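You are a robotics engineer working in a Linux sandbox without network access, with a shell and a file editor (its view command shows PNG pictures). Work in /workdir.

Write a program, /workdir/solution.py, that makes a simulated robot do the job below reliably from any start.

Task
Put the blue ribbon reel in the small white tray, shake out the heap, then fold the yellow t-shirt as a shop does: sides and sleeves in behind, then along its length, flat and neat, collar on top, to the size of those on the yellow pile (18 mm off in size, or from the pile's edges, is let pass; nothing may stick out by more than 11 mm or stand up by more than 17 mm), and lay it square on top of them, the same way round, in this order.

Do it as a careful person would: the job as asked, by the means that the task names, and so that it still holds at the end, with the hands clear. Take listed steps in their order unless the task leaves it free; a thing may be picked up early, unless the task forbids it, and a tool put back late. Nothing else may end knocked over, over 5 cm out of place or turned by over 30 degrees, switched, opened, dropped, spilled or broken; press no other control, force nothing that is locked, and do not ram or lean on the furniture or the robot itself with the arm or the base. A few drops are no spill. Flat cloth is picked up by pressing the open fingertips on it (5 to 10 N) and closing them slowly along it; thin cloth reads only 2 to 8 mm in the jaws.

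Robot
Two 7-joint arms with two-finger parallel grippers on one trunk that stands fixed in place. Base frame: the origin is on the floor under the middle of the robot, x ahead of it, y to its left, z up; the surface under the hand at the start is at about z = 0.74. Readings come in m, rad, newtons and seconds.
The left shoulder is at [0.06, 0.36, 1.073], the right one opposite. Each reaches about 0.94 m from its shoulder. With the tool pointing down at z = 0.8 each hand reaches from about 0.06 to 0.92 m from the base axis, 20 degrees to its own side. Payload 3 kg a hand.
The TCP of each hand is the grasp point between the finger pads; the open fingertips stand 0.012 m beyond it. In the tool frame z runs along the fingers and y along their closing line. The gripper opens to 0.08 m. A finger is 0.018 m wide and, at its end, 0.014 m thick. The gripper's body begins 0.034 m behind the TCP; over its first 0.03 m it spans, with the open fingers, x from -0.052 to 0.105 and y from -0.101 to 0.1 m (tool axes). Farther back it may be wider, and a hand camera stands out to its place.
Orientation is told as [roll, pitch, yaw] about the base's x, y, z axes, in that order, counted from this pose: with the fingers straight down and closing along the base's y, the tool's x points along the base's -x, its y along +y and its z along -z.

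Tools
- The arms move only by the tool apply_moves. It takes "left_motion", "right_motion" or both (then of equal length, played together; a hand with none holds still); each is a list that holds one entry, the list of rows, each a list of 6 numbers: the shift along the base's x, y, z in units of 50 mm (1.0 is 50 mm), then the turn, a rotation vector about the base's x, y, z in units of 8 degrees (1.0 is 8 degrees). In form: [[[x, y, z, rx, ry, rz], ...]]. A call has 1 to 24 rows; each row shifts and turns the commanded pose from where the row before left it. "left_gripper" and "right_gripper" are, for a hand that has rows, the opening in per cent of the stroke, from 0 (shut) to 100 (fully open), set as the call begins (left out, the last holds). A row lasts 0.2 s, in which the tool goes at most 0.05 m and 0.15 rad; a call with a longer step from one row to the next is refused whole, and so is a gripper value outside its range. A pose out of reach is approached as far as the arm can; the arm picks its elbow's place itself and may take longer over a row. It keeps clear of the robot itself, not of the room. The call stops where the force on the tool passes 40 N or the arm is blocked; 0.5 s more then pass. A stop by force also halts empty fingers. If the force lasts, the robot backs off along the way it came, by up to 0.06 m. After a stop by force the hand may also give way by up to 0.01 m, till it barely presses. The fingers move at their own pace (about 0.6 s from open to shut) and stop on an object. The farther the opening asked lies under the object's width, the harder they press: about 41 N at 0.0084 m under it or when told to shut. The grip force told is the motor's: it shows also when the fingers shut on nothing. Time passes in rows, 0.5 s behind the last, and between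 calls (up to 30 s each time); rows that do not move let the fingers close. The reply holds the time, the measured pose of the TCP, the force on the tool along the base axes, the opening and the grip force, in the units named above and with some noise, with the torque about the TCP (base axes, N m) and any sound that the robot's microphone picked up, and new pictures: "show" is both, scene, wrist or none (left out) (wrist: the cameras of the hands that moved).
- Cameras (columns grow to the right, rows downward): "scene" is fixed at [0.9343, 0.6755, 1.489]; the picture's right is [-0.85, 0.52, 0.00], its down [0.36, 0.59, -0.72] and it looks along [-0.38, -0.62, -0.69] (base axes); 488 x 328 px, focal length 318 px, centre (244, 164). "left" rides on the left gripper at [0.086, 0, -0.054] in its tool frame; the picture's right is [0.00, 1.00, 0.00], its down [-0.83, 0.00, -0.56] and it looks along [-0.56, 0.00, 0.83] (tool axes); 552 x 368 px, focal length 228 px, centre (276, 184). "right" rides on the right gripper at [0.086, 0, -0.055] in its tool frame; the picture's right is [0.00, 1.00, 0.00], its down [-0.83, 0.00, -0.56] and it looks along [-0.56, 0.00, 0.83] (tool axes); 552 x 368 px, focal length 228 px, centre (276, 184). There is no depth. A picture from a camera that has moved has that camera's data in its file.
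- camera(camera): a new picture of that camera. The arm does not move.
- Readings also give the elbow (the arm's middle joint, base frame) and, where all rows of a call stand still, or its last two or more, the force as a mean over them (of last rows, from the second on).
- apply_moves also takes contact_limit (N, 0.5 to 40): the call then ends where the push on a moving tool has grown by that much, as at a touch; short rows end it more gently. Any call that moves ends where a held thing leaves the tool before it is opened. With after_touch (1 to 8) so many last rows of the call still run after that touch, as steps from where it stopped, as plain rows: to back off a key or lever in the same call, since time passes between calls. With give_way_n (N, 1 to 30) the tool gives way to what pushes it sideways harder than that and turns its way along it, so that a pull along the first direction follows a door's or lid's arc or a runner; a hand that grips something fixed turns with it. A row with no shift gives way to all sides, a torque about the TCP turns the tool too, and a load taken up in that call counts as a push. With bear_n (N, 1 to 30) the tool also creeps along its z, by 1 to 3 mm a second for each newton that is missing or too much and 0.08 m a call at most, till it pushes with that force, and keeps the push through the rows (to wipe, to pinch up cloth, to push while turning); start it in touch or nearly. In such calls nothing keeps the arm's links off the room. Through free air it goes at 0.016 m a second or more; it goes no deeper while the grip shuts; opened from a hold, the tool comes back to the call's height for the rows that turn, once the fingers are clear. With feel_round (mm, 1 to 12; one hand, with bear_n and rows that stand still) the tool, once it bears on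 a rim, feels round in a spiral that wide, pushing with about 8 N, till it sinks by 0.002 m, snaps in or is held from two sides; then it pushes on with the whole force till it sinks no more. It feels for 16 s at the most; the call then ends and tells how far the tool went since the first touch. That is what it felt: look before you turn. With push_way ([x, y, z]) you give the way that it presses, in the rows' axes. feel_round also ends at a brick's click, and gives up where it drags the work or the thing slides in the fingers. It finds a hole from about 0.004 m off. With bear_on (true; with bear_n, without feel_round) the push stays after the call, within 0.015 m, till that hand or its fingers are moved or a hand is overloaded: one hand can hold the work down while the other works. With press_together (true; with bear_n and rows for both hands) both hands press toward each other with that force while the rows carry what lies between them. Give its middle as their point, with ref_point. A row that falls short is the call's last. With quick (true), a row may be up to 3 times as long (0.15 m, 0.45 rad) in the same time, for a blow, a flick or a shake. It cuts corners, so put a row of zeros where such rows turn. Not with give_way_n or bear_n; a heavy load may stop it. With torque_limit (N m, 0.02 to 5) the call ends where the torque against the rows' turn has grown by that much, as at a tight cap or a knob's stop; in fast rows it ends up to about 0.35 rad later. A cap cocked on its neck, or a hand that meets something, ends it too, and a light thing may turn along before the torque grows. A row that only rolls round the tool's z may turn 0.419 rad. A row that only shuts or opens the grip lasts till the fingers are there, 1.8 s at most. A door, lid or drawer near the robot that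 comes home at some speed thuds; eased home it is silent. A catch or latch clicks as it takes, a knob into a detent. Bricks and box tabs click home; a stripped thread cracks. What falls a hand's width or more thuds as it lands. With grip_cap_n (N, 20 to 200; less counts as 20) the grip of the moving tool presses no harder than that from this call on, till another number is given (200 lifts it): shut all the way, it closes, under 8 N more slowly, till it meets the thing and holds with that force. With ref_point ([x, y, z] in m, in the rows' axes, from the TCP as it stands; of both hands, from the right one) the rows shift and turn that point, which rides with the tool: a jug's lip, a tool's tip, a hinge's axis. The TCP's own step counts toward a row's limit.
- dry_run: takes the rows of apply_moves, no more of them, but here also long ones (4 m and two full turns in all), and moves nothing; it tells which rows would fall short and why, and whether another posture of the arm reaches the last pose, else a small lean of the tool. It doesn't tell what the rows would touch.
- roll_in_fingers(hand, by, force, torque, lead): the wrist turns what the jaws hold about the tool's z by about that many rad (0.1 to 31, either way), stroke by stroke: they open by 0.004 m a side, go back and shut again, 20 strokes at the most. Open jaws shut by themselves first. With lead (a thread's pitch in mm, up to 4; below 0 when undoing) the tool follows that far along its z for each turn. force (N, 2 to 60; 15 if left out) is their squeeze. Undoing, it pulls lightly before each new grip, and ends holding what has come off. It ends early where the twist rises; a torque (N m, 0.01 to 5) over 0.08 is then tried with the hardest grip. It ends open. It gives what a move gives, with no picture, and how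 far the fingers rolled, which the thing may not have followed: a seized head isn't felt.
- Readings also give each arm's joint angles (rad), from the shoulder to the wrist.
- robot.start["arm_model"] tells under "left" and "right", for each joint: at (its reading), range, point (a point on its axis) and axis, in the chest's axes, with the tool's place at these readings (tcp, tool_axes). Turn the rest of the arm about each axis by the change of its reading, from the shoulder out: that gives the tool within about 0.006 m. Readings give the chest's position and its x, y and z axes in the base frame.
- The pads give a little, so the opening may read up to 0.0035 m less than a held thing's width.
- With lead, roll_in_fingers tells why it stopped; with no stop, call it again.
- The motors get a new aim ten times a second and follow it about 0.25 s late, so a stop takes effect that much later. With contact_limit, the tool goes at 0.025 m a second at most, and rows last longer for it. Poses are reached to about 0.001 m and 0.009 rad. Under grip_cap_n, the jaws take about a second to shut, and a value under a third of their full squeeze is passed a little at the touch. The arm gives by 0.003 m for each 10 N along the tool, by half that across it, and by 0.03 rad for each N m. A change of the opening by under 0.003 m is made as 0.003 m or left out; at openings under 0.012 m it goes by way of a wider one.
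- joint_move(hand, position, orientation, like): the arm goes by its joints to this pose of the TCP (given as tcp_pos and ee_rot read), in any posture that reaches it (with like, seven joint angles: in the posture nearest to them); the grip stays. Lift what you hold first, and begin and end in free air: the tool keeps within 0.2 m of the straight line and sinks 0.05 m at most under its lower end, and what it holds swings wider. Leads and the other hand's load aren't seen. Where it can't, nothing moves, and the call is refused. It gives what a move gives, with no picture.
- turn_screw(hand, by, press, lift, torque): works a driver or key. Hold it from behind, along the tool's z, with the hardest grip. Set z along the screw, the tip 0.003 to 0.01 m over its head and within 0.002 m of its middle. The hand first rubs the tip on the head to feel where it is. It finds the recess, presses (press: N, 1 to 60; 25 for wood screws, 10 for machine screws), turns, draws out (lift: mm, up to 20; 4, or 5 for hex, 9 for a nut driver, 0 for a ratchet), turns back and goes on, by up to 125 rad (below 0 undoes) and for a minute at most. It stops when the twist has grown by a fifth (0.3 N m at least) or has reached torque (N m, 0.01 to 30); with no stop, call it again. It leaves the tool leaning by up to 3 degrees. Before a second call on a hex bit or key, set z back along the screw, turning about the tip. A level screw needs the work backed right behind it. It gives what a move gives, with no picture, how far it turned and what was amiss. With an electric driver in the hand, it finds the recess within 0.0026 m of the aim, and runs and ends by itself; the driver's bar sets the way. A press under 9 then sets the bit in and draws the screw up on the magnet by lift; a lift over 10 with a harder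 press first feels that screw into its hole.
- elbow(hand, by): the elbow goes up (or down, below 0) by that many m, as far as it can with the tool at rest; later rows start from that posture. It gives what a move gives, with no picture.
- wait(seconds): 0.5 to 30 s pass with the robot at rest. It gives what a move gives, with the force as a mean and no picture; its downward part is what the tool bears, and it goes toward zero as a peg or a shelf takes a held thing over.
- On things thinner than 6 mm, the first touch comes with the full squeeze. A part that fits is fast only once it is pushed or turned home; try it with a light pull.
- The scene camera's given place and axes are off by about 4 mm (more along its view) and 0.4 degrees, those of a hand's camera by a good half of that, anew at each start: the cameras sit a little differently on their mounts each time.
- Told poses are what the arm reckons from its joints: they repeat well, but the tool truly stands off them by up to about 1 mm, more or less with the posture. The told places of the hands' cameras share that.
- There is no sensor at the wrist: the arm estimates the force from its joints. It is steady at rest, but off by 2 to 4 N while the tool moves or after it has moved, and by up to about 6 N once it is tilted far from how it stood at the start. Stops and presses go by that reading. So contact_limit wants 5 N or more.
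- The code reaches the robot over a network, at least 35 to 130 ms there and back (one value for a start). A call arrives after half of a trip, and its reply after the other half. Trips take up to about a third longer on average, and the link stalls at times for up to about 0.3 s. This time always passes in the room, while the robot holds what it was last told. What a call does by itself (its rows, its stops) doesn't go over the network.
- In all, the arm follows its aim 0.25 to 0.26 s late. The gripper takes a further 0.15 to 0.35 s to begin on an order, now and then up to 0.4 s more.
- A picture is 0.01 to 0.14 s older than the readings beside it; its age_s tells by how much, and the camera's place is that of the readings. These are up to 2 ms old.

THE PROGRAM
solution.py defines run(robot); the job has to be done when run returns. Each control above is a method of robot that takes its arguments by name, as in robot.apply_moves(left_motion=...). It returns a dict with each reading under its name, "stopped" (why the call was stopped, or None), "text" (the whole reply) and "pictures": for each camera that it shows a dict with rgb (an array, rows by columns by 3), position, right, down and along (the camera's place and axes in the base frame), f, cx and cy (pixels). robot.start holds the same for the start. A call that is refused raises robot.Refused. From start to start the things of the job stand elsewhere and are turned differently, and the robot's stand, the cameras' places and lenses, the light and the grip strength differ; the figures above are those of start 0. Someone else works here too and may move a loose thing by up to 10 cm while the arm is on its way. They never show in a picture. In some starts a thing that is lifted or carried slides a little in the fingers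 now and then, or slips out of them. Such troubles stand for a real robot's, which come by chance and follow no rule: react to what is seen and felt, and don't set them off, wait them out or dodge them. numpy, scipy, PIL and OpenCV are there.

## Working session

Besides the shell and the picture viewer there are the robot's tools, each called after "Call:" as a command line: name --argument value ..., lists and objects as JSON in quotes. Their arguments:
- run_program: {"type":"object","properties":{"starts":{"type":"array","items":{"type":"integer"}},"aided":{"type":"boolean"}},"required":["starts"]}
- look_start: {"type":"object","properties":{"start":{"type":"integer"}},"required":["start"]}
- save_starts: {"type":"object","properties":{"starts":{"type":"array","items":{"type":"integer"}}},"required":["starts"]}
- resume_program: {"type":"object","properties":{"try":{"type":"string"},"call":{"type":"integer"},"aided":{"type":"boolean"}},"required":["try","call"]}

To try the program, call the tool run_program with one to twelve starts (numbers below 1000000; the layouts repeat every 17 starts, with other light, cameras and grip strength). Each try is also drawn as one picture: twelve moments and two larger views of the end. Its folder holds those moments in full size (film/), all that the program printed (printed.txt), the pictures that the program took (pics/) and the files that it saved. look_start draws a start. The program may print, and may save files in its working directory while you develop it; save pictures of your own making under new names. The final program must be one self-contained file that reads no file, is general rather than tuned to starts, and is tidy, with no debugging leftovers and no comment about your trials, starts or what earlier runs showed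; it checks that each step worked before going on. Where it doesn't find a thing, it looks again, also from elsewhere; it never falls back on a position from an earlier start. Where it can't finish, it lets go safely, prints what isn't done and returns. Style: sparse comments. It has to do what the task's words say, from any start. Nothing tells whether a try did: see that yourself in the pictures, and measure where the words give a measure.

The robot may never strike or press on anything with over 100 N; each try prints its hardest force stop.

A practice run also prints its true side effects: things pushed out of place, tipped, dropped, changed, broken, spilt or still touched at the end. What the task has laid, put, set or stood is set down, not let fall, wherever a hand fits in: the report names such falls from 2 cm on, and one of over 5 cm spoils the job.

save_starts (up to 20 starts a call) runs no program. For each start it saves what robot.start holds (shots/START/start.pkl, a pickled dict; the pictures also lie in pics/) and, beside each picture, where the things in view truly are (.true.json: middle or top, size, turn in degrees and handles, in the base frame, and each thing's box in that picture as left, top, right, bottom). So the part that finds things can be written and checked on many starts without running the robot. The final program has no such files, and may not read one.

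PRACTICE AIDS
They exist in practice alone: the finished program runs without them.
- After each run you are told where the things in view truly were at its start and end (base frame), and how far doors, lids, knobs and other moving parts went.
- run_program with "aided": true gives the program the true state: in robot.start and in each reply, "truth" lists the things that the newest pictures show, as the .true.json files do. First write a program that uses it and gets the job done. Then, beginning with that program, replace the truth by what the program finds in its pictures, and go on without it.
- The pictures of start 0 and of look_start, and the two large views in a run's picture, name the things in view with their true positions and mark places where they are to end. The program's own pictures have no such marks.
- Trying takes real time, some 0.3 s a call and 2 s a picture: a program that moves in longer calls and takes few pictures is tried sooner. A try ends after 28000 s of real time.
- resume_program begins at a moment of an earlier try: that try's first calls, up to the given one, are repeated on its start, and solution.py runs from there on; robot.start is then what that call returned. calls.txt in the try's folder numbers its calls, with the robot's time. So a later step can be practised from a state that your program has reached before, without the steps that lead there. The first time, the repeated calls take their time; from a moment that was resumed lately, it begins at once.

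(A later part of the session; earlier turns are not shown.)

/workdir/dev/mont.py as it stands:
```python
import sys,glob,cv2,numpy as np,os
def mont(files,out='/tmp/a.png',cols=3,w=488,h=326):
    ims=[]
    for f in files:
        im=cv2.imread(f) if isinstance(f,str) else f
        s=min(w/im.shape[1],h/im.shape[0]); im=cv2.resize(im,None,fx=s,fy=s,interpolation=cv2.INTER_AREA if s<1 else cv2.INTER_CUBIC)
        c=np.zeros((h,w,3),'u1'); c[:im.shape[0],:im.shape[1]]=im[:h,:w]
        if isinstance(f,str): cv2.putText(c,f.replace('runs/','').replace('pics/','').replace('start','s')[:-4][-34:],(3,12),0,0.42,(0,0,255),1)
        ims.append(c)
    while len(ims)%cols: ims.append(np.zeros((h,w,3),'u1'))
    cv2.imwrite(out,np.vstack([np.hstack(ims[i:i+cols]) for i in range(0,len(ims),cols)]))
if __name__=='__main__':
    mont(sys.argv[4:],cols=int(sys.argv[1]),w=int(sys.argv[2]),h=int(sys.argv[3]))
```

```bash
cd /workdir; grep -v '^TRUE' runs/033_start12/log.txt | cut -c1-330 | sed -n '25,140p'
```

```text
= seen_in [0.618, 0.076, 0.789]
  #22 t=32.8  r [0.618, 0.076, 0.804] [0, 0, 38] F[0.5, -0.9, 0.3] g0.0800  
  #23 t=35.0 right_g=0.0 r [0.618, 0.076, 0.804] [0, 0, 38] F[0.6, -1.1, 0.2] g0.0496  
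> put 0 real 32
  #24 t=36.0  r [0.617, 0.075, 0.89] [0, 0, 38] F[0.1, -0.9, -1.4] g0.0496  
  #25 t=39.4  r [0.774, -0.56, 0.9] [0, 0, -16] F[0.9, -0.5, 0.4] g0.0496  
  #27 t=40.6  r [0.771, -0.56, 0.81] [0, 0, -15] F[0.4, -0.5, 0.2] g0.0496  
  #29 t=41.9  r [0.77, -0.56, 0.772] [0, 0, -16] F[2.3, -1.2, 0.7] g0.0496  
  #30 t=43.5 contact=5 r [0.771, -0.56, 0.758] [0, 0, -16] F[1.9, -0.1, 0.0] g0.0496 stopped in row 5 (right hand): the force on the tool changed by as much as was asked; the commanded pose now lies on the row's line, as far along as the tool got stopped in row 5 (right hand): the force on the tool changed by as much as was aske
  #31 t=45.3 right_g=80.0 r [0.771, -0.56, 0.758] [0, 0, -16] F[1.8, 0.1, -0.4] g0.0638  
  #32 t=46.8  r [0.77, -0.56, 0.919] [0, 0, -16] F[1.7, -1.1, 0.3] g0.0638  
  #34 t=50.7 left_gr=100.0 right_g=100.0 l [0.57, 0.35, 1.22] [0, 10, 0] F[1.2, -0.5, 2.1] g0.0800 r [0.571, -0.151, 1.22] [0, 10, 0] F[0.3, -1.3, -0.3] g0.0798  
= pile True Box([0.611, 0.099],19.2,[0.3, 0.25]) Box([0.607, 0.098],19.2,[0.23, 0.22]) near/left 0.4 0.482
> make_room mask(0.030) real 53
> bring Box([0.54, 0.33],-90.0,[0.3, 0.25]) [-1, 1] 0.020 6 real 53
> slide Box([0.54, 0.33],-90.0,[0.3, 0.25]) [-1, 1] real 53
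  #37 t=56.9 left_gr=35.0 right_g=35.0 l [0.418, 0.173, 0.824] [0, -10, -26] F[-0.2, -0.6, 1.6] g0.0284 r [0.8, 0.028, 0.827] [-11, 18, 153] F[1.4, -1.2, 0.2] g0.0281  
  #38 t=58.0 left_gr=35.0 right_g=35.0 l [0.418, 0.173, 0.78] [0, -11, -26] F[0.9, 0.3, 2.6] g0.0284 r [0.799, 0.027, 0.78] [-13, 19, 152] F[1.2, -1.6, 0.2] g0.0281  
  #39 t=59.4  l [0.418, 0.172, 0.757] [0, -11, -26] F[1.0, -0.2, 1.9] g0.0284 r [0.801, 0.028, 0.762] [-16, 20, 151] F[1.3, -4.4, 10.5] g0.0281  
  #40 t=60.9  l [0.429, 0.185, 0.756] [0, -11, -26] F[3.1, 1.0, 1.5] g0.0284 r [0.795, 0.045, 0.763] [-16, 23, 151] F[1.3, -1.7, -0.7] g0.0281 stopped in row 5 (right hand): the force on the tool passed its limit at 48 N (the readings are from after the stop); the commanded pose is now the measured one stopped in row 5 (right ha
Trying the mat again: a move was stopped: stopped in row 5 (right hand): the force on the tool passed its limit at 48 N (the readings are from after the stop); the commanded pose is now the measured one
> look_at_pile [0.54, 0.33] real 62
  #41 t=62.9 left_gr=100.0 right_g=100.0 l [0.428, 0.182, 0.88] [0, -11, -26] F[0.8, -0.4, 2.1] g0.0800 r [0.796, 0.044, 0.879] [-17, 23, 151] F[1.6, -1.5, 0.4] g0.0795  
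  #42 t=67.7 left_gr=100.0 right_g=100.0 l [0.54, 0.41, 1.22] [0, 10, 0] F[0.5, -1.2, 2.0] g0.0800 r [0.54, 0.091, 1.22] [2, 8, 0] F[2.6, -1.8, -0.7] g0.0795  
= pile True Box([0.614, 0.113],18.1,[0.3, 0.25]) Box([0.606, 0.116],18.1,[0.234, 0.216]) near/left 0.4 0.482
> slide Box([0.54, 0.33],-90.0,[0.3, 0.25]) [-1, 1] real 68
  #45 t=73.8 left_gr=35.0 right_g=35.0 l [0.424, 0.19, 0.826] [0, -11, -27] F[3.0, -0.7, 2.9] g0.0275 r [0.801, 0.037, 0.826] [-13, 19, 151] F[1.1, -2.2, -0.7] g0.0281  
  #46 t=74.6 left_gr=35.0 right_g=35.0 l [0.423, 0.19, 0.781] [0, -11, -27] F[1.1, 0.0, 1.8] g0.0275 r [0.802, 0.039, 0.785] [-16, 21, 150] F[0.8, -1.7, 0.5] g0.0281  
  #47 t=76.0  l [0.423, 0.19, 0.756] [0, -11, -27] F[2.0, -0.6, 1.3] g0.0275 r [0.801, 0.037, 0.762] [-18, 22, 150] F[-7.2, -5.9, 15.9] g0.0284  
  #48 t=77.5  l [0.434, 0.194, 0.754] [0, -11, -27] F[1.8, -0.1, 1.5] g0.0275 r [0.801, 0.042, 0.763] [-17, 23, 150] F[2.1, -0.4, 2.0] g0.0281 stopped in row 4 (right hand): the force on the tool passed its limit at 49 N (the readings are from after the stop); the commanded pose is now the measured one stopped in row 4 (right ha
Trying the mat again: a move was stopped: stopped in row 4 (right hand): the force on the tool passed its limit at 49 N (the readings are from after the stop); the commanded pose is now the measured one
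> look_at_pile [0.54, 0.33] real 76
  #49 t=79.2 left_gr=100.0 right_g=100.0 l [0.434, 0.191, 0.881] [1, -11, -27] F[1.4, -1.0, 0.8] g0.0798 r [0.802, 0.04, 0.879] [-18, 23, 150] F[-0.1, -2.9, -0.1] g0.0800  
  #50 t=84.1 left_gr=100.0 right_g=100.0 l [0.541, 0.41, 1.22] [0, 10, 0] F[0.9, -0.7, 1.6] g0.0798 r [0.541, 0.09, 1.22] [2, 8, 0] F[0.3, -0.5, 0.4] g0.0800  
= pile True Box([0.617, 0.117],16.7,[0.3, 0.25]) Box([0.609, 0.12],16.7,[0.234, 0.216]) near/left 0.4 0.482
> slide Box([0.54, 0.33],-90.0,[0.3, 0.25]) [-1, 1] real 82
  #53 t=90.2 left_gr=35.0 right_g=35.0 l [0.428, 0.199, 0.825] [0, -11, -28] F[2.6, 0.4, 1.5] g0.0281 r [0.803, 0.037, 0.826] [-14, 19, 150] F[1.7, -2.4, -0.4] g0.0278  
  #54 t=90.9 left_gr=35.0 right_g=35.0 l [0.428, 0.198, 0.78] [0, -11, -28] F[-0.2, -1.2, 1.8] g0.0281 r [0.803, 0.039, 0.783] [-17, 21, 149] F[0.9, -3.0, 0.4] g0.0278  
  #55 t=92.4  l [0.428, 0.2, 0.756] [0, -11, -28] F[1.0, -0.1, 1.6] g0.0281 r [0.802, 0.036, 0.762] [-19, 22, 148] F[-6.9, -5.3, 16.6] g0.0281  
  #56 t=93.8  l [0.438, 0.202, 0.755] [0, -11, -28] F[1.6, 0.0, 2.5] g0.0281 r [0.801, 0.044, 0.763] [-20, 23, 149] F[2.4, -3.6, -0.8] g0.0278 stopped in row 4 (right hand): the force on the tool passed its limit at 47 N (the readings are from after the stop); the commanded pose is now the measured one stopped in row 4 (right ha
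Trying the mat again: a move was stopped: stopped in row 4 (right hand): the force on the tool passed its limit at 47 N (the readings are from after the stop); the commanded pose is now the measured one
> look_at_pile [0.54, 0.33] real 89
  #57 t=95.2 left_gr=100.0 right_g=100.0 l [0.438, 0.2, 0.88] [0, -11, -28] F[2.5, -1.4, -0.3] g0.0800 r [0.802, 0.043, 0.879] [-20, 23, 148] F[0.6, -2.2, -0.8] g0.0800  
  #58 t=100.1 left_gr=100.0 right_g=100.0 l [0.541, 0.41, 1.219] [0, 10, 0] F[0.3, 0.0, 1.6] g0.0800 r [0.541, 0.091, 1.221] [2, 8, 0] F[-0.6, -1.4, -0.6] g0.0800  
= pile True Box([0.62, 0.12],15.3,[0.3, 0.25]) Box([0.611, 0.123],15.3,[0.233, 0.216]) near/left 0.4 0.482
> slide Box([0.54, 0.33],-90.0,[0.3, 0.25]) [-1, 1] real 95
  #61 t=106.8 left_gr=35.0 right_g=35.0 l [0.431, 0.206, 0.826] [0, -11, -30] F[2.4, -1.5, 2.7] g0.0278 r [0.803, 0.036, 0.826] [-14, 18, 148] F[1.7, -2.6, -1.1] g0.0281  
  #62 t=108.5 left_gr=35.0 right_g=35.0 l [0.431, 0.207, 0.78] [0, -11, -30] F[0.7, -0.5, 2.4] g0.0278 r [0.802, 0.036, 0.78] [-17, 20, 147] F[1.1, -1.4, -1.3] g0.0281  
  #63 t=109.9  l [0.432, 0.205, 0.757] [0, -11, -30] F[1.4, -0.2, 2.6] g0.0278 r [0.803, 0.036, 0.763] [-19, 22, 147] F[-4.3, -5.1, 10.4] g0.0284  
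  #64 t=111.4  l [0.443, 0.208, 0.755] [0, -11, -30] F[0.3, -1.0, 0.5] g0.0278 r [0.802, 0.043, 0.763] [-20, 23, 147] F[0.3, -1.9, -1.0] g0.0281 stopped in row 4 (right hand): the force on the tool passed its limit at 44 N (the readings are from after the stop); the commanded pose is now the measured one stopped in row 4 (right 
Trying the mat again: a move was stopped: stopped in row 4 (right hand): the force on the tool passed its limit at 44 N (the readings are from after the stop); the commanded pose is now the measured one
> look_at_pile [0.54, 0.33] real 105
  #65 t=113.0 left_gr=100.0 right_g=100.0 l [0.443, 0.208, 0.88] [0, -11, -30] F[1.6, -1.6, 2.1] g0.0800 r [0.803, 0.042, 0.88] [-20, 22, 147] F[1.4, -1.6, -0.9] g0.0795  
  #66 t=117.8 left_gr=100.0 right_g=100.0 l [0.54, 0.41, 1.22] [0, 10, 0] F[2.5, -0.7, 1.9] g0.0800 r [0.54, 0.09, 1.22] [2, 8, 0] F[1.0, -2.1, -1.8] g0.0795  
= pile True Box([0.622, 0.124],13.9,[0.3, 0.25]) Box([0.614, 0.127],13.9,[0.233, 0.215]) near/left 0.4 0.482
Traceback (most recent call last):
  File "solution.py", line 1344, in run
    try: _run(Spy(robot))
         ~~~~^^^^^^^^^^^^
  File "solution.py", line 1249, in run
    shirt.make_room(heap)
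    ~~~~~~~~~~~~~~~^^^^^^
  File "solution.py", line 1308, in g
    r = f(*a, **k)
  File "solution.py", line 1173, in make_room
    return self.mat.bring_aside(legs)
           ~~~~~~~~~~~~~~~~~~~~^^^^^^
  File "solution.py", line 916, in bring_aside
    self.bring(goal, corner, 0.02, 6)
    ~~~~~~~~~~^^^^^^^^^^^^^^^^^^^^^^^
  File "solution.py", line 1308, in g
    r = f(*a, **k)
  File "solution.py", line 878, in bring
    raise Trouble("the mat did not get to its place")
<run_path>.Trouble: the mat did not get to its place
```

```bash
cd /workdir && grep -v '^  #' runs/033_start5/log.txt | grep -v '^TRUE' | cut -c1-260; tail -60 runs/033_start5/log.txt | grep '^  #' | cut -c1-330;  python3 dev/mont.py 5 380 228 runs/033_start5/v*.png
```

```text
> survey real 1
= pile True Box([0.555, 0.133],-7.4,[0.3, 0.25]) Box([0.55, 0.134],-7.4,[0.228, 0.207]) near/left None None
= seen_in [0.484, 0.14, 0.789]
= seen_in [0.49, 0.14, 0.789]
> pick [0.484, 0.14, 0.789] 0 real 6
= seen_in [0.488, 0.14, 0.789]
= seen_in [0.488, 0.142, 0.789]
> put 0 real 14
= pile True Box([0.557, 0.133],-7.3,[0.3, 0.25]) Box([0.552, 0.132],-7.3,[0.228, 0.211]) near/left 0.30000000000000004 0.532
> make_room mask(0.036) real 36
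> bring Box([0.557, 0.023],-7.3,[0.3, 0.25]) [-1, 1] 0.020 6 real 36
> slide Box([0.557, 0.023],-7.3,[0.3, 0.25]) [-1, 1] real 36
> look_at_pile [0.557, 0.023] real 46
= pile True Box([0.559, 0.031],-5.9,[0.3, 0.25]) Box([0.555, 0.031],-5.9,[0.228, 0.207]) near/left 0.30000000000000004 0.532
> bring Box([0.451, -0.33],90.0,[0.3, 0.25]) [1, 1] 0.020 6 real 50
> slide Box([0.451, -0.33],90.0,[0.3, 0.25]) [1, 1] real 50
Trying the mat again: a move was stopped: stopped in row 10 (left hand): the force on the tool passed its limit at 40 N (the readings are from after the stop); the commanded pose is now the measured one
> look_at_pile [0.451, -0.33] real 68
= pile True Box([0.455, -0.232],89.6,[0.3, 0.25]) Box([0.454, -0.235],89.6,[0.23, 0.205]) near/left 0.30000000000000004 0.532
> slide Box([0.451, -0.33],90.0,[0.3, 0.25]) [1, 1] real 74
Trying the mat again: a move was stopped: stopped in row 5 (left hand): the force on the tool passed its limit at 40 N (the readings are from after the stop); the commanded pose is now the measured one
> look_at_pile [0.451, -0.33] real 81
= pile True Box([0.454, -0.232],89.6,[0.3, 0.25]) Box([0.453, -0.235],89.6,[0.232, 0.206]) near/left 0.30000000000000004 0.532
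> slide Box([0.451, -0.33],90.0,[0.3, 0.25]) [1, 1] real 87
> look_at_pile [0.451, -0.33] real 96
= pile True Box([0.454, -0.325],90.1,[0.3, 0.25]) Box([0.453, -0.326],90.1,[0.237, 0.204]) near/left 0.30000000000000004 0.532
= pile True Box([0.454, -0.323],90.1,[0.3, 0.25]) Box([0.453, -0.322],90.1,[0.24, 0.206]) near/left 0.30000000000000004 0.532
> work_on mask(0.036) mask(0.000) real 108
> spread_by_tips mask(0.036) real 108
> lift_by_tip mask(0.036) real 108
> trail left real 212
= pile True Box([0.453, -0.324],90.3,[0.3, 0.25]) Box([0.452, -0.322],90.3,[0.239, 0.204]) near/left 0.30000000000000004 0.532
> work_on mask(0.070) mask(0.000) real 281
> spread_by_tips mask(0.070) real 281
> spread {left:([0.757, 0.384, 0.752],R),right:([0.437, 0.053, 0.752],R)} 0.620 0.440 real 281
= pile True Box([0.454, -0.323],90.2,[0.3, 0.25]) Box([0.452, -0.321],90.2,[0.24, 0.206]) near/left 0.30000000000000004 0.532
> work_on mask(0.109) mask(0.002) real 422
= fit_shirt Lie([0.751, 0.153],137.8,m0.47,ov0.606)
= best_hold (0.482,({left:([0.539, 0.215, 0.752],R),right:([0.782, -0.119, 0.752],R)},0.429,0.390))
> spread {left:([0.539, 0.215, 0.752],R),right:([0.782, -0.119, 0.752],R)} 0.429 0.390 real 423
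= pile True Box([0.453, -0.323],90.3,[0.3, 0.25]) Box([0.452, -0.322],90.3,[0.241, 0.206]) near/left 0.30000000000000004 0.532
> work_on mask(0.124) mask(0.000) real 597
= fit_shirt Lie([0.636, 0.182],82.7,m0.41,ov0.701)
= best_hold (0.674,({left:([0.556, 0.393, 0.752],R),right:([0.514, -0.039, 0.752],R)},0.420,0.370))
> spread {left:([0.556, 0.393, 0.752],R),right:([0.514, -0.039, 0.752],R)} 0.420 0.370 real 597
= pile True Box([0.453, -0.324],90.1,[0.3, 0.25]) Box([0.451, -0.322],90.1,[0.238, 0.206]) near/left 0.30000000000000004 0.532
> work_on mask(0.142) mask(0.000) real 728
= fit_shirt Lie([0.589, 0.181],77.9,m0.63,ov0.799)
> fold_near_side {left:([0.533, 0.393, 0.752],R),right:([0.449, -0.019, 0.752],R)} 0.420 real 728
> fold_far_side real 873
= pile True Box([0.453, -0.323],90.0,[0.3, 0.25]) Box([0.452, -0.321],90.0,[0.242, 0.206]) near/left 0.30000000000000004 0.532
= fit_shirt Lie([0.487, 0.161],91.8,m0.98,ov0.961)
= edge_line ([-0.012, 0.102],0.006)
= pile True Box([0.454, -0.323],90.0,[0.3, 0.25]) Box([0.452, -0.321],90.0,[0.242, 0.206]) near/left 0.30000000000000004 0.532
= edge_line ([-0.01, 0.1],0.005)
= edge_line ([0.005, -0.099],0.003)
= find_strip (Box([0.489, 0.155],91.7,[0.491, 0.199]),0.006)
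> fold_onto_pile Box([0.489, 0.155],91.7,[0.491, 0.199]) real 973
> bring Box([0.502, -0.265],91.7,[0.3, 0.25]) [1, 1] 0.012 3 real 973
> slide Box([0.502, -0.265],91.7,[0.3, 0.25]) [1, 1] real 973
> look_at_pile [0.502, -0.265] real 988
= pile True Box([0.501, -0.266],92.0,[0.3, 0.25]) Box([0.499, -0.268],92.0,[0.232, 0.205]) near/left 0.30000000000000004 0.532
= shortfall 0.031
= shortfall 0.064
= shortfall 0.031
= shortfall 0.063
Traceback (most recent call last):
  File "solution.py", line 1344, in run
    try: _run(Spy(robot))
         ~~~~^^^^^^^^^^^^
  File "solution.py", line 1251, in run
    shirt.fold_onto_pile(strip)
    ~~~~~~~~~~~~~~~~~~~~^^^^^^^
  File "solution.py", line 1308, in g
    r = f(*a, **k)
  File "solution.py", line 1232, in fold_onto_pile
    arms.move(*way_in, grip=55)
    ~~~~~~~~~^^^^^^^^^^^^^^^^^^
  File "solution.py", line 210, in move
    raise Trouble(f"the {hand} hand did not arrive")
<run_path>.Trouble: the left hand did not arrive

  #127 t=286.6  l [0.39, 0.35, 0.771] [13, 1, -90] F[-0.6, -0.9, 0.7] g0.0035 r [0.391, -0.07, 0.77] [-22, 0, 90] F[0.8, 0.2, 0.4] g0.0027  
  #128 t=288.6 left_gr=30.0 right_g=30.0 l [0.391, 0.35, 0.771] [12, 0, -90] F[-0.7, -0.7, 1.2] g0.0235 r [0.391, -0.07, 0.77] [-22, 0, 90] F[0.9, -0.1, 0.4] g0.0238  
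  #129 t=291.2  l [0.371, 0.35, 0.881] [-2, 0, -90] F[-0.4, -0.4, 1.1] g0.0235 r [0.371, -0.071, 0.88] [0, 0, 90] F[0.9, -0.8, -0.4] g0.0238  
  #130 t=295.0 left_gr=100.0 right_g=100.0 l [0.519, 0.319, 1.219] [0, 10, 0] F[-0.3, -2.2, 1.2] g0.0794 r [0.52, -0.019, 1.22] [0, 10, 0] F[0.0, 0.0, 0.3] g0.0797  
  #133 t=299.1 left_gr=45.0 right_g=45.0 l [0.586, 0.367, 0.96] [0, 0, -89] F[-1.1, 0.1, 2.5] g0.0356 r [0.594, -0.059, 0.96] [0, 0, 91] F[0.9, -0.8, 0.5] g0.0354  
  #134 t=301.1 left_gr=45.0 right_g=45.0 l [0.586, 0.366, 0.763] [0, 0, -88] F[0.3, -0.9, -0.3] g0.0356 r [0.594, -0.057, 0.763] [0, 0, 91] F[0.0, -0.5, 1.0] g0.0354  
  #135 t=302.5 bear_n=7 l [0.586, 0.366, 0.755] [0, 0, -89] F[-2.5, -0.2, 8.2] g0.0356 r [0.594, -0.057, 0.757] [0, 0, 91] F[0.4, -0.6, 1.9] g0.0354  
  #136 t=303.9 bear_n=7 l [0.586, 0.366, 0.755] [0, 0, -89] F[-2.2, -0.3, 6.9] g0.0356 r [0.594, -0.057, 0.755] [0, 0, 91] F[-1.2, -1.4, 7.4] g0.0354  
  #137 t=306.7 bear_n=7 left_gr=0.0 right_g=0.0 l [0.587, 0.366, 0.755] [0, 0, -89] F[-0.4, -1.1, 6.9] g0.0032 r [0.595, -0.057, 0.755] [0, 0, 91] F[-1.6, -0.8, 6.8] g0.0032  
  #138 t=312.1  l [0.58, 0.368, 0.767] [-22, 0, -89] F[-0.8, -1.6, -0.1] g0.0030 r [0.588, -0.059, 0.768] [22, 0, 91] F[-0.2, -1.1, 1.3] g0.0032  
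  #139 t=313.9 left_gr=30.0 right_g=30.0 l [0.58, 0.368, 0.767] [-23, 0, -89] F[-0.4, -1.1, -0.8] g0.0240 r [0.588, -0.06, 0.767] [22, 0, 91] F[0.2, -1.3, 1.4] g0.0243  
  #140 t=316.7  l [0.602, 0.368, 0.878] [0, 0, -90] F[-1.3, 0.3, 2.0] g0.0240 r [0.61, -0.06, 0.877] [0, 0, 90] F[1.4, -0.5, 0.0] g0.0243  
  #141 t=320.5 left_gr=100.0 right_g=100.0 l [0.52, 0.32, 1.22] [0, 10, 0] F[-0.8, -1.0, 0.6] g0.0799 r [0.52, -0.02, 1.22] [0, 10, 0] F[0.7, -1.5, 0.7] g0.0799  
  #144 t=326.8 left_gr=35.0 right_g=35.0 l [0.32, -0.166, 0.78] [0, -11, -45] F[-0.5, -0.1, 0.7] g0.0281 r [0.586, -0.481, 0.781] [0, -11, 135] F[0.1, 0.7, -0.1] g0.0278  
  #145 t=328.2  l [0.321, -0.165, 0.755] [0, -11, -45] F[-1.2, -0.9, 0.7] g0.0281 r [0.586, -0.481, 0.756] [0, -11, 135] F[-0.2, -0.4, 2.3] g0.0278  
  #146 t=330.7  l [0.372, -0.119, 0.756] [0, -11, -44] F[-4.6, 1.8, 1.8] g0.0286 r [0.63, -0.413, 0.756] [0, -11, 137] F[-1.6, -2.9, 2.1] g0.0284  
  #147 t=332.4  l [0.345, -0.094, 0.905] [0, -11, -43] F[-0.7, 0.2, 1.3] g0.0281 r [0.659, -0.437, 0.905] [0, -11, 137] F[0.8, 0.2, 2.0] g0.0278  
  #148 t=336.6 left_gr=100.0 right_g=100.0 l [0.502, -0.09, 1.22] [0, 10, 0] F[-0.6, -0.8, -0.2] g0.0799 r [0.501, -0.41, 1.22] [0, 10, 0] F[1.1, -0.8, 0.3] g0.0794  
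  #151 t=0.0 dry_run 
  #152 t=0.0 dry_run 
  #153 t=0.0 dry_run 
  #154 t=0.0 dry_run 
  #155 t=343.8 left_gr=55.0 right_g=55.0 l [0.402, 0.312, 1.03] [0, 4, 2] F[0.3, -1.6, 1.7] g0.0440 r [0.582, -0.001, 1.03] [0, -16, -178] F[0.7, -1.0, 1.7] g0.0435  
  #156 t=346.3 left_gr=55.0 right_g=55.0 l [0.401, 0.18, 0.876] [0, 4, 2] F[-0.1, 0.1, 2.0] g0.0440 r [0.582, 0.158, 0.87] [-1, -15, -178] F[0.0, -0.6, 1.3] g0.0435  left hand out of reach, approached as far as the arm can: row 6 (row 6: the arm would meet the other arm; short by 0.028 m and 0.0 rad)
```

```bash
cd /workdir && grep -v '^TRUE' runs/033_start5/log.txt | cut -c1-300 | sed -n '/> make_room/,/> work_on/p'; cat dev/tmap.py dev/kin.py
```

```text
> make_room mask(0.036) real 36
> bring Box([0.557, 0.023],-7.3,[0.3, 0.25]) [-1, 1] 0.020 6 real 36
> slide Box([0.557, 0.023],-7.3,[0.3, 0.25]) [-1, 1] real 36
  #25 t=35.0 left_gr=35.0 right_g=35.0 l [0.418, 0.284, 0.78] [0, -11, -52] F[0.5, -0.5, 0.8] g0.0281 r [0.697, -0.02, 0.779] [0, -11, 128] F[1.0, -0.9, 0.9] g0.0281  
  #26 t=36.4  l [0.418, 0.284, 0.756] [0, -11, -52] F[-0.5, 0.2, 1.3] g0.0281 r [0.697, -0.018, 0.756] [0, -11, 128] F[1.0, -2.0, 3.0] g0.0281  
  #27 t=38.6  l [0.424, 0.167, 0.754] [0, -11, -52] F[-1.9, 4.7, -1.6] g0.0286 r [0.69, -0.119, 0.755] [0, -11, 128] F[2.0, 0.1, 2.1] g0.0281  
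  #28 t=41.2  l [0.402, 0.194, 0.905] [0, -11, -52] F[0.3, 0.4, 0.4] g0.0281 r [0.713, -0.152, 0.906] [0, -11, 128] F[0.3, -0.2, -0.5] g0.0281  
> look_at_pile [0.557, 0.023] real 46
  #29 t=45.2 left_gr=100.0 right_g=100.0 l [0.557, 0.184, 1.22] [0, 10, 0] F[-0.3, -0.2, 1.1] g0.0799 r [0.556, -0.137, 1.219] [0, 10, 0] F[1.3, -2.1, -0.3] g0.0799  
= pile True Box([0.559, 0.031],-5.9,[0.3, 0.25]) Box([0.555, 0.031],-5.9,[0.228, 0.207]) near/left 0.30000000000000004 0.532
> bring Box([0.451, -0.33],90.0,[0.3, 0.25]) [1, 1] 0.020 6 real 50
> slide Box([0.451, -0.33],90.0,[0.3, 0.25]) [1, 1] real 50
  #32 t=51.6 left_gr=35.0 right_g=35.0 l [0.729, 0.147, 0.781] [0, -11, -141] F[-1.6, -0.5, 0.6] g0.0284 r [0.388, -0.085, 0.781] [0, -11, 39] F[0.6, -0.9, 2.3] g0.0281  
  #33 t=53.8  l [0.729, 0.147, 0.756] [0, -11, -141] F[-0.4, -0.5, 1.5] g0.0284 r [0.388, -0.084, 0.756] [0, -11, 39] F[0.8, -1.5, 1.2] g0.0281  
  #34 t=59.3  l [0.411, 0.047, 0.756] [0, -11, -65] F[1.2, 4.9, 4.7] g0.0292 r [0.539, -0.323, 0.756] [0, -11, 115] F[-3.5, -3.5, 1.1] g0.0284  
  #35 t=61.8  l [0.325, -0.087, 0.754] [0, -10, -45] F[-0.7, 3.6, 1.8] g0.0289 r [0.576, -0.391, 0.755] [0, -11, 135] F[0.4, -0.9, 0.8] g0.0281 stopped in row 10 (left hand): the force on the tool passed its limit at 40 N (the readings are from after the stop); the commanded pose is now the measured
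Trying the mat again: a move was stopped: stopped in row 10 (left hand): the force on the tool passed its limit at 40 N (the readings are from after the stop); the commanded pose is now the measured one
> look_at_pile [0.451, -0.33] real 68
  #36 t=63.5 left_gr=100.0 right_g=100.0 l [0.326, -0.086, 0.88] [0, -10, -45] F[-1.4, 0.1, 0.6] g0.0799 r [0.576, -0.388, 0.88] [0, -11, 135] F[0.2, -0.8, 1.3] g0.0797  
  #37 t=67.9 left_gr=100.0 right_g=100.0 l [0.459, -0.09, 1.22] [0, 10, 0] F[-0.9, -0.8, 0.3] g0.0799 r [0.461, -0.41, 1.221] [0, 10, 0] F[1.5, -0.4, -0.6] g0.0797  
  #38 t=69.2 elbow {'hand': 'right', 'by': 0.3}
= pile True Box([0.455, -0.232],89.6,[0.3, 0.25]) Box([0.454, -0.235],89.6,[0.23, 0.205]) near/left 0.30000000000000004 0.532
> slide Box([0.451, -0.33],90.0,[0.3, 0.25]) [1, 1] real 74
  #41 t=74.8 left_gr=35.0 right_g=35.0 l [0.324, -0.073, 0.78] [0, -11, -45] F[-0.9, -0.7, 1.3] g0.0284 r [0.587, -0.391, 0.78] [0, -11, 135] F[-0.5, 0.7, 1.0] g0.0281  
  #42 t=76.2  l [0.324, -0.075, 0.757] [0, -11, -45] F[-0.1, -0.7, 1.0] g0.0284 r [0.587, -0.391, 0.755] [0, -11, 134] F[0.7, -0.5, 1.0] g0.0281  
  #43 t=77.8  l [0.328, -0.087, 0.755] [0, -11, -45] F[0.5, 0.6, 0.6] g0.0286 r [0.575, -0.388, 0.756] [0, -11, 135] F[0.7, -2.2, 1.4] g0.0281 stopped in row 5 (left hand): the force on the tool passed its limit at 40 N (the readings are from after the stop); the commanded pose is now the measured o
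Trying the mat again: a move was stopped: stopped in row 5 (left hand): the force on the tool passed its limit at 40 N (the readings are from after the stop); the commanded pose is now the measured one
> look_at_pile [0.451, -0.33] real 81
  #44 t=79.5 left_gr=100.0 right_g=100.0 l [0.327, -0.087, 0.88] [0, -11, -45] F[0.0, 0.0, 2.0] g0.0799 r [0.576, -0.386, 0.88] [0, -11, 135] F[2.1, 0.9, -0.9] g0.0799  
  #45 t=83.6 left_gr=100.0 right_g=100.0 l [0.461, -0.09, 1.22] [0, 10, 0] F[-0.4, -0.6, 0.4] g0.0799 r [0.46, -0.411, 1.22] [0, 10, 0] F[1.7, -0.8, 0.2] g0.0799  
  #46 t=85.0 elbow {'hand': 'right', 'by': 0.3}
= pile True Box([0.454, -0.232],89.6,[0.3, 0.25]) Box([0.453, -0.235],89.6,[0.232, 0.206]) near/left 0.30000000000000004 0.532
> slide Box([0.451, -0.33],90.0,[0.3, 0.25]) [1, 1] real 87
  #49 t=90.6 left_gr=35.0 right_g=35.0 l [0.324, -0.074, 0.781] [0, -11, -45] F[-2.6, -0.1, -0.1] g0.0284 r [0.586, -0.39, 0.781] [0, -11, 135] F[0.6, -0.8, 1.4] g0.0278  
  #50 t=92.0  l [0.323, -0.074, 0.756] [0, -11, -45] F[0.0, -0.1, 2.3] g0.0284 r [0.586, -0.391, 0.756] [0, -11, 135] F[-0.2, -0.9, 1.4] g0.0278  
  #51 t=94.0  l [0.326, -0.181, 0.755] [0, -11, -45] F[-3.2, 7.2, 2.8] g0.0286 r [0.576, -0.48, 0.756] [0, -11, 134] F[2.2, 0.9, 0.1] g0.0281  
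  #52 t=95.8  l [0.299, -0.153, 0.904] [0, -11, -45] F[-2.3, -0.9, 0.4] g0.0284 r [0.602, -0.506, 0.904] [0, -11, 135] F[0.2, -0.3, 1.5] g0.0278  
> look_at_pile [0.451, -0.33] real 96
  #53 t=99.9 left_gr=100.0 right_g=100.0 l [0.46, -0.09, 1.22] [0, 10, 0] F[-0.9, 0.2, 0.2] g0.0799 r [0.461, -0.41, 1.219] [0, 10, 0] F[0.4, -0.5, -1.3] g0.0794  
  #54 t=102.2 elbow {'hand': 'right', 'by': 0.3}
= pile True Box([0.454, -0.325],90.1,[0.3, 0.25]) Box([0.453, -0.326],90.1,[0.237, 0.204]) near/left 0.30000000000000004 0.532
  #57 t=106.1 left_gr=100.0 right_g=100.0 l [0.471, 0.348, 1.221] [0, 10, 0] F[-0.3, 0.5, 0.5] g0.0799 r [0.469, -0.05, 1.22] [0, 10, 0] F[0.7, 1.6, 1.0] g0.0794  
  #58 t=108.3 elbow {'hand': 'left', 'by': 0.3}
= pile True Box([0.454, -0.323],90.1,[0.3, 0.25]) Box([0.453, -0.322],90.1,[0.24, 0.206]) near/left 0.30000000000000004 0.532
> work_on mask(0.036) mask(0.000) real 108
import numpy as np
np.set_printoptions(linewidth=220,precision=1,suppress=True)
def arm(hand,p,LX,LY):
    # LX: wrist towards +x, LY: wrist towards +y (deg)
    up=np.stack([np.sin(np.radians(LX)),np.sin(np.radians(LY)),0*LX],-1); up[:,2]=np.sqrt(1-(up**2).sum(1))
    sh=np.array([.06,.36 if hand=='left' else -.36,1.073]); top=p+.2104*up; d=top-sh; ax=-(d*up).sum(1); r=d+ax[:,None]*up; rad=np.linalg.norm(r,axis=1); w=top-.088*r/rad[:,None]
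    span=np.hypot(ax,rad-.088); j6=np.arctan2(rad-.088,ax)-np.arccos(np.clip((span**2+.0476)/(.786*span),-1,1))-.21
    y=np.array([0,1.,0])-up*up[:,1:2]
    pts=[(w,.05),((w+top)/2,.045),(top+up*.045,.045),(top,.045),(top-up*.05,.045),(top-up*.1,.045),(p+up*.065+y*.075,.032),(p+up*.065-y*.075,.032),(p+up*.065,.032)]
    return span,j6,pts
def best(x,y,z,far,side_max,sp=.175):
    near='left' if far=='right' else 'right'
    LX,LY=[a.ravel()*1.0 for a in np.meshgrid(np.arange(-26,27,2),np.arange(-side_max,side_max+1,4) if side_max else [0])]
    out=[]
    for h,dx in ((far,sp/2),(near,-sp/2)):
        span,j6,pts=arm(h,np.array([x+dx,y,z]),LX,LY)
        m=np.min([(span-.245)/.03,(.715-span)/.015,(j6-.05)/.2],0); out.append((m,pts))
    c=np.min([np.linalg.norm(a[:,None]-b[None],axis=-1)-ra-rb for a,ra in out[0][1] for b,rb in out[1][1]],0)
    m=np.minimum(np.minimum(out[0][0][:,None],out[1][0][None]),(c-.06)/.012)
    s=np.minimum(m,1.5)-1e-3*((LX**2+2*LY**2)[:,None]+(LX**2+2*LY**2)[None])**.5
    i,j=np.unravel_index(s.argmax(),s.shape)
    return m[i,j],(LX[i],LY[i],LX[j],LY[j])
if __name__=='__main__':
  ys=np.arange(-.45,.46,.1)
  for name,z,sm in (('pinch',.755,0),('apex',.91,24),('end',.83,12)):
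    print(name,'far=left  y:',ys*100)
    for x in (.46,.5,.54,.58):
        print('  x',x,' '.join('%4.1f(%3d%4d|%3d%4d)'%(m,*l) for m,l in (best(x,y,z,'left',sm) for y in ys)))
import numpy as np,pickle
from scipy.spatial.transform import Rotation as Ro
def dh(a,d,al,th):
    c,s,ca,sa=np.cos(th),np.sin(th),np.cos(al),np.sin(al)
    return np.array([[c,-s,0,a],[s*ca,c*ca,-sa,-d*sa],[s*sa,c*sa,ca,d*ca],[0,0,0,1]])
P=np.pi/2
DH=[(0,.333,0),(0,0,-P),(0,.316,P),(.0825,0,P),(-.0825,0,-P*1),(0,0,P),(.088,0,P)]
DH[4]=(-.0825,.384,-P)
def panda(q): # readings -> panda joints
    return np.array([-q[0],q[1],-q[2],-q[3],-q[4],np.pi/2+ (q[5]-1.04057)*SG6+OFF6,np.pi/4-q[6]*SG7])
SG6,SG7,OFF6=-1,1,2.37784-0.27698-np.pi/2
M=pickle.load(open('/workdir/shots/0/start.pkl','rb'))['arm_model']
def frames0(hand):
    m=M[hand]; return np.array(m['at']),np.array(m['point'])+[0,0,1.073],np.array(m['axis'])
def fk(hand,q):
    at,pt,ax=frames0(hand); T=np.eye(4); Ts=[]
    for i in range(7):
        R=Ro.from_rotvec(ax[i]*(q[i]-at[i])).as_matrix(); A=np.eye(4); A[:3,:3]=R; A[:3,3]=pt[i]-R@pt[i]; T=T@A; Ts.append(T)
    m=M[hand]; tcp=T[:3,:3]@(np.array(m['tcp'])+[0,0,1.073])+T[:3,3]; R=T[:3,:3]@np.array(m['tool_axes']).T
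    pts=np.array([Ts[i][:3,:3]@pt[i]+Ts[i][:3,3] for i in range(7)]); axs=np.array([Ts[i][:3,:3]@ax[i] for i in range(7)])
    return tcp,R,pts,axs
def caps(hand,q):
    tcp,R,p,a=fk(hand,q); z=R[:,2]; x=R[:,0]; y=R[:,1]; w=p[4]; f=-a[4]; s=-a[5]
    top=tcp-z*0.2104
    return {'fore':(w-f*.31,w-f*.21,.06),'fork':(w-f*.2+s*.08,w-f*.06+s*.08,.028),'cap':(w+s*.0,w+s*.07,.05),'wrist':(w-s*.015,w+s*.02,.05),'l6':(w,top,.045),'l7':(top-z*.045,top+z*.1,.045),
            'hand':(tcp-z*.065-y*.075,tcp-z*.065+y*.075,.032),'elbow':(p[3]-a[3]*.06,p[3]+a[3]*.06,.06)}
def segd(a,b,c,d):
    t=np.linspace(0,1,12)[:,None]; A=a+(b-a)*t; B=c+(d-c)*t
    return np.linalg.norm(A[:,None]-B[None],axis=-1).min()
def clear(ql,qr):
    L,R=caps('left',ql),caps('right',qr)
    return min((segd(l[0],l[1],r[0],r[1])-l[2]-r[2],kl,kr) for kl,l in L.items() for kr,r in R.items())
R0=np.diag([-1,1,-1.])
def ik(hand,point,rot,q=None):
    sh=np.array([.06,.36 if hand=='left' else -.36]); b=np.arctan2(*(point[:2]-sh)[::-1]); Rg=rot.as_matrix()@R0
    if q is None:
        yaw=rot.as_euler('zyx')[0]; j7=(yaw-b+0.8+np.pi)%(2*np.pi)-np.pi-0.8
        q=np.array([-b,0.3,0,2,0,0.8,j7])
    q=q.copy()
    for it in range(60):
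        tcp,R,p,a=fk(hand,q); e=np.r_[point-tcp,.3*Ro.from_matrix(Rg@R.T).as_rotvec(),-.3*q[2]]
        J=np.vstack([np.cross(a,tcp-p).T,.3*a.T,.3*np.eye(7)[2]])
        if np.abs(e).max()<3e-4: break
        d=np.linalg.solve(J.T@J+1e-4*np.eye(7),J.T@e); q+=d/max(1,np.abs(d).max()/.3); q[3]=max(q[3],.5)
    return q,np.linalg.norm(e[:3])
if __name__=='__main__':
    np.set_printoptions(precision=2,suppress=True,linewidth=220)
    for t,s in pickle.load(open('/workdir/runs/032_start0/rec.pkl','rb')):
        ql,qr=np.array(s['left_joint angles']),np.array(s['right_joint angles'])
        c=clear(ql,qr); q2,e=ik('left',np.array(s['left_tcp_pos']),Ro.from_euler('xyz',s['left_ee_rot'])); q3,e3=ik('right',np.array(s['right_tcp_pos']),Ro.from_euler('xyz',s['right_ee_rot']))
        print(t,'%.3f %s %s'%c,'err %.3f'%np.linalg.norm(fk('left',ql)[0]-s['left_tcp_pos']),q2,'%.3f'%e,q3,'%.3f'%e3,'%.3f'%clear(q2,q3)[0])
```

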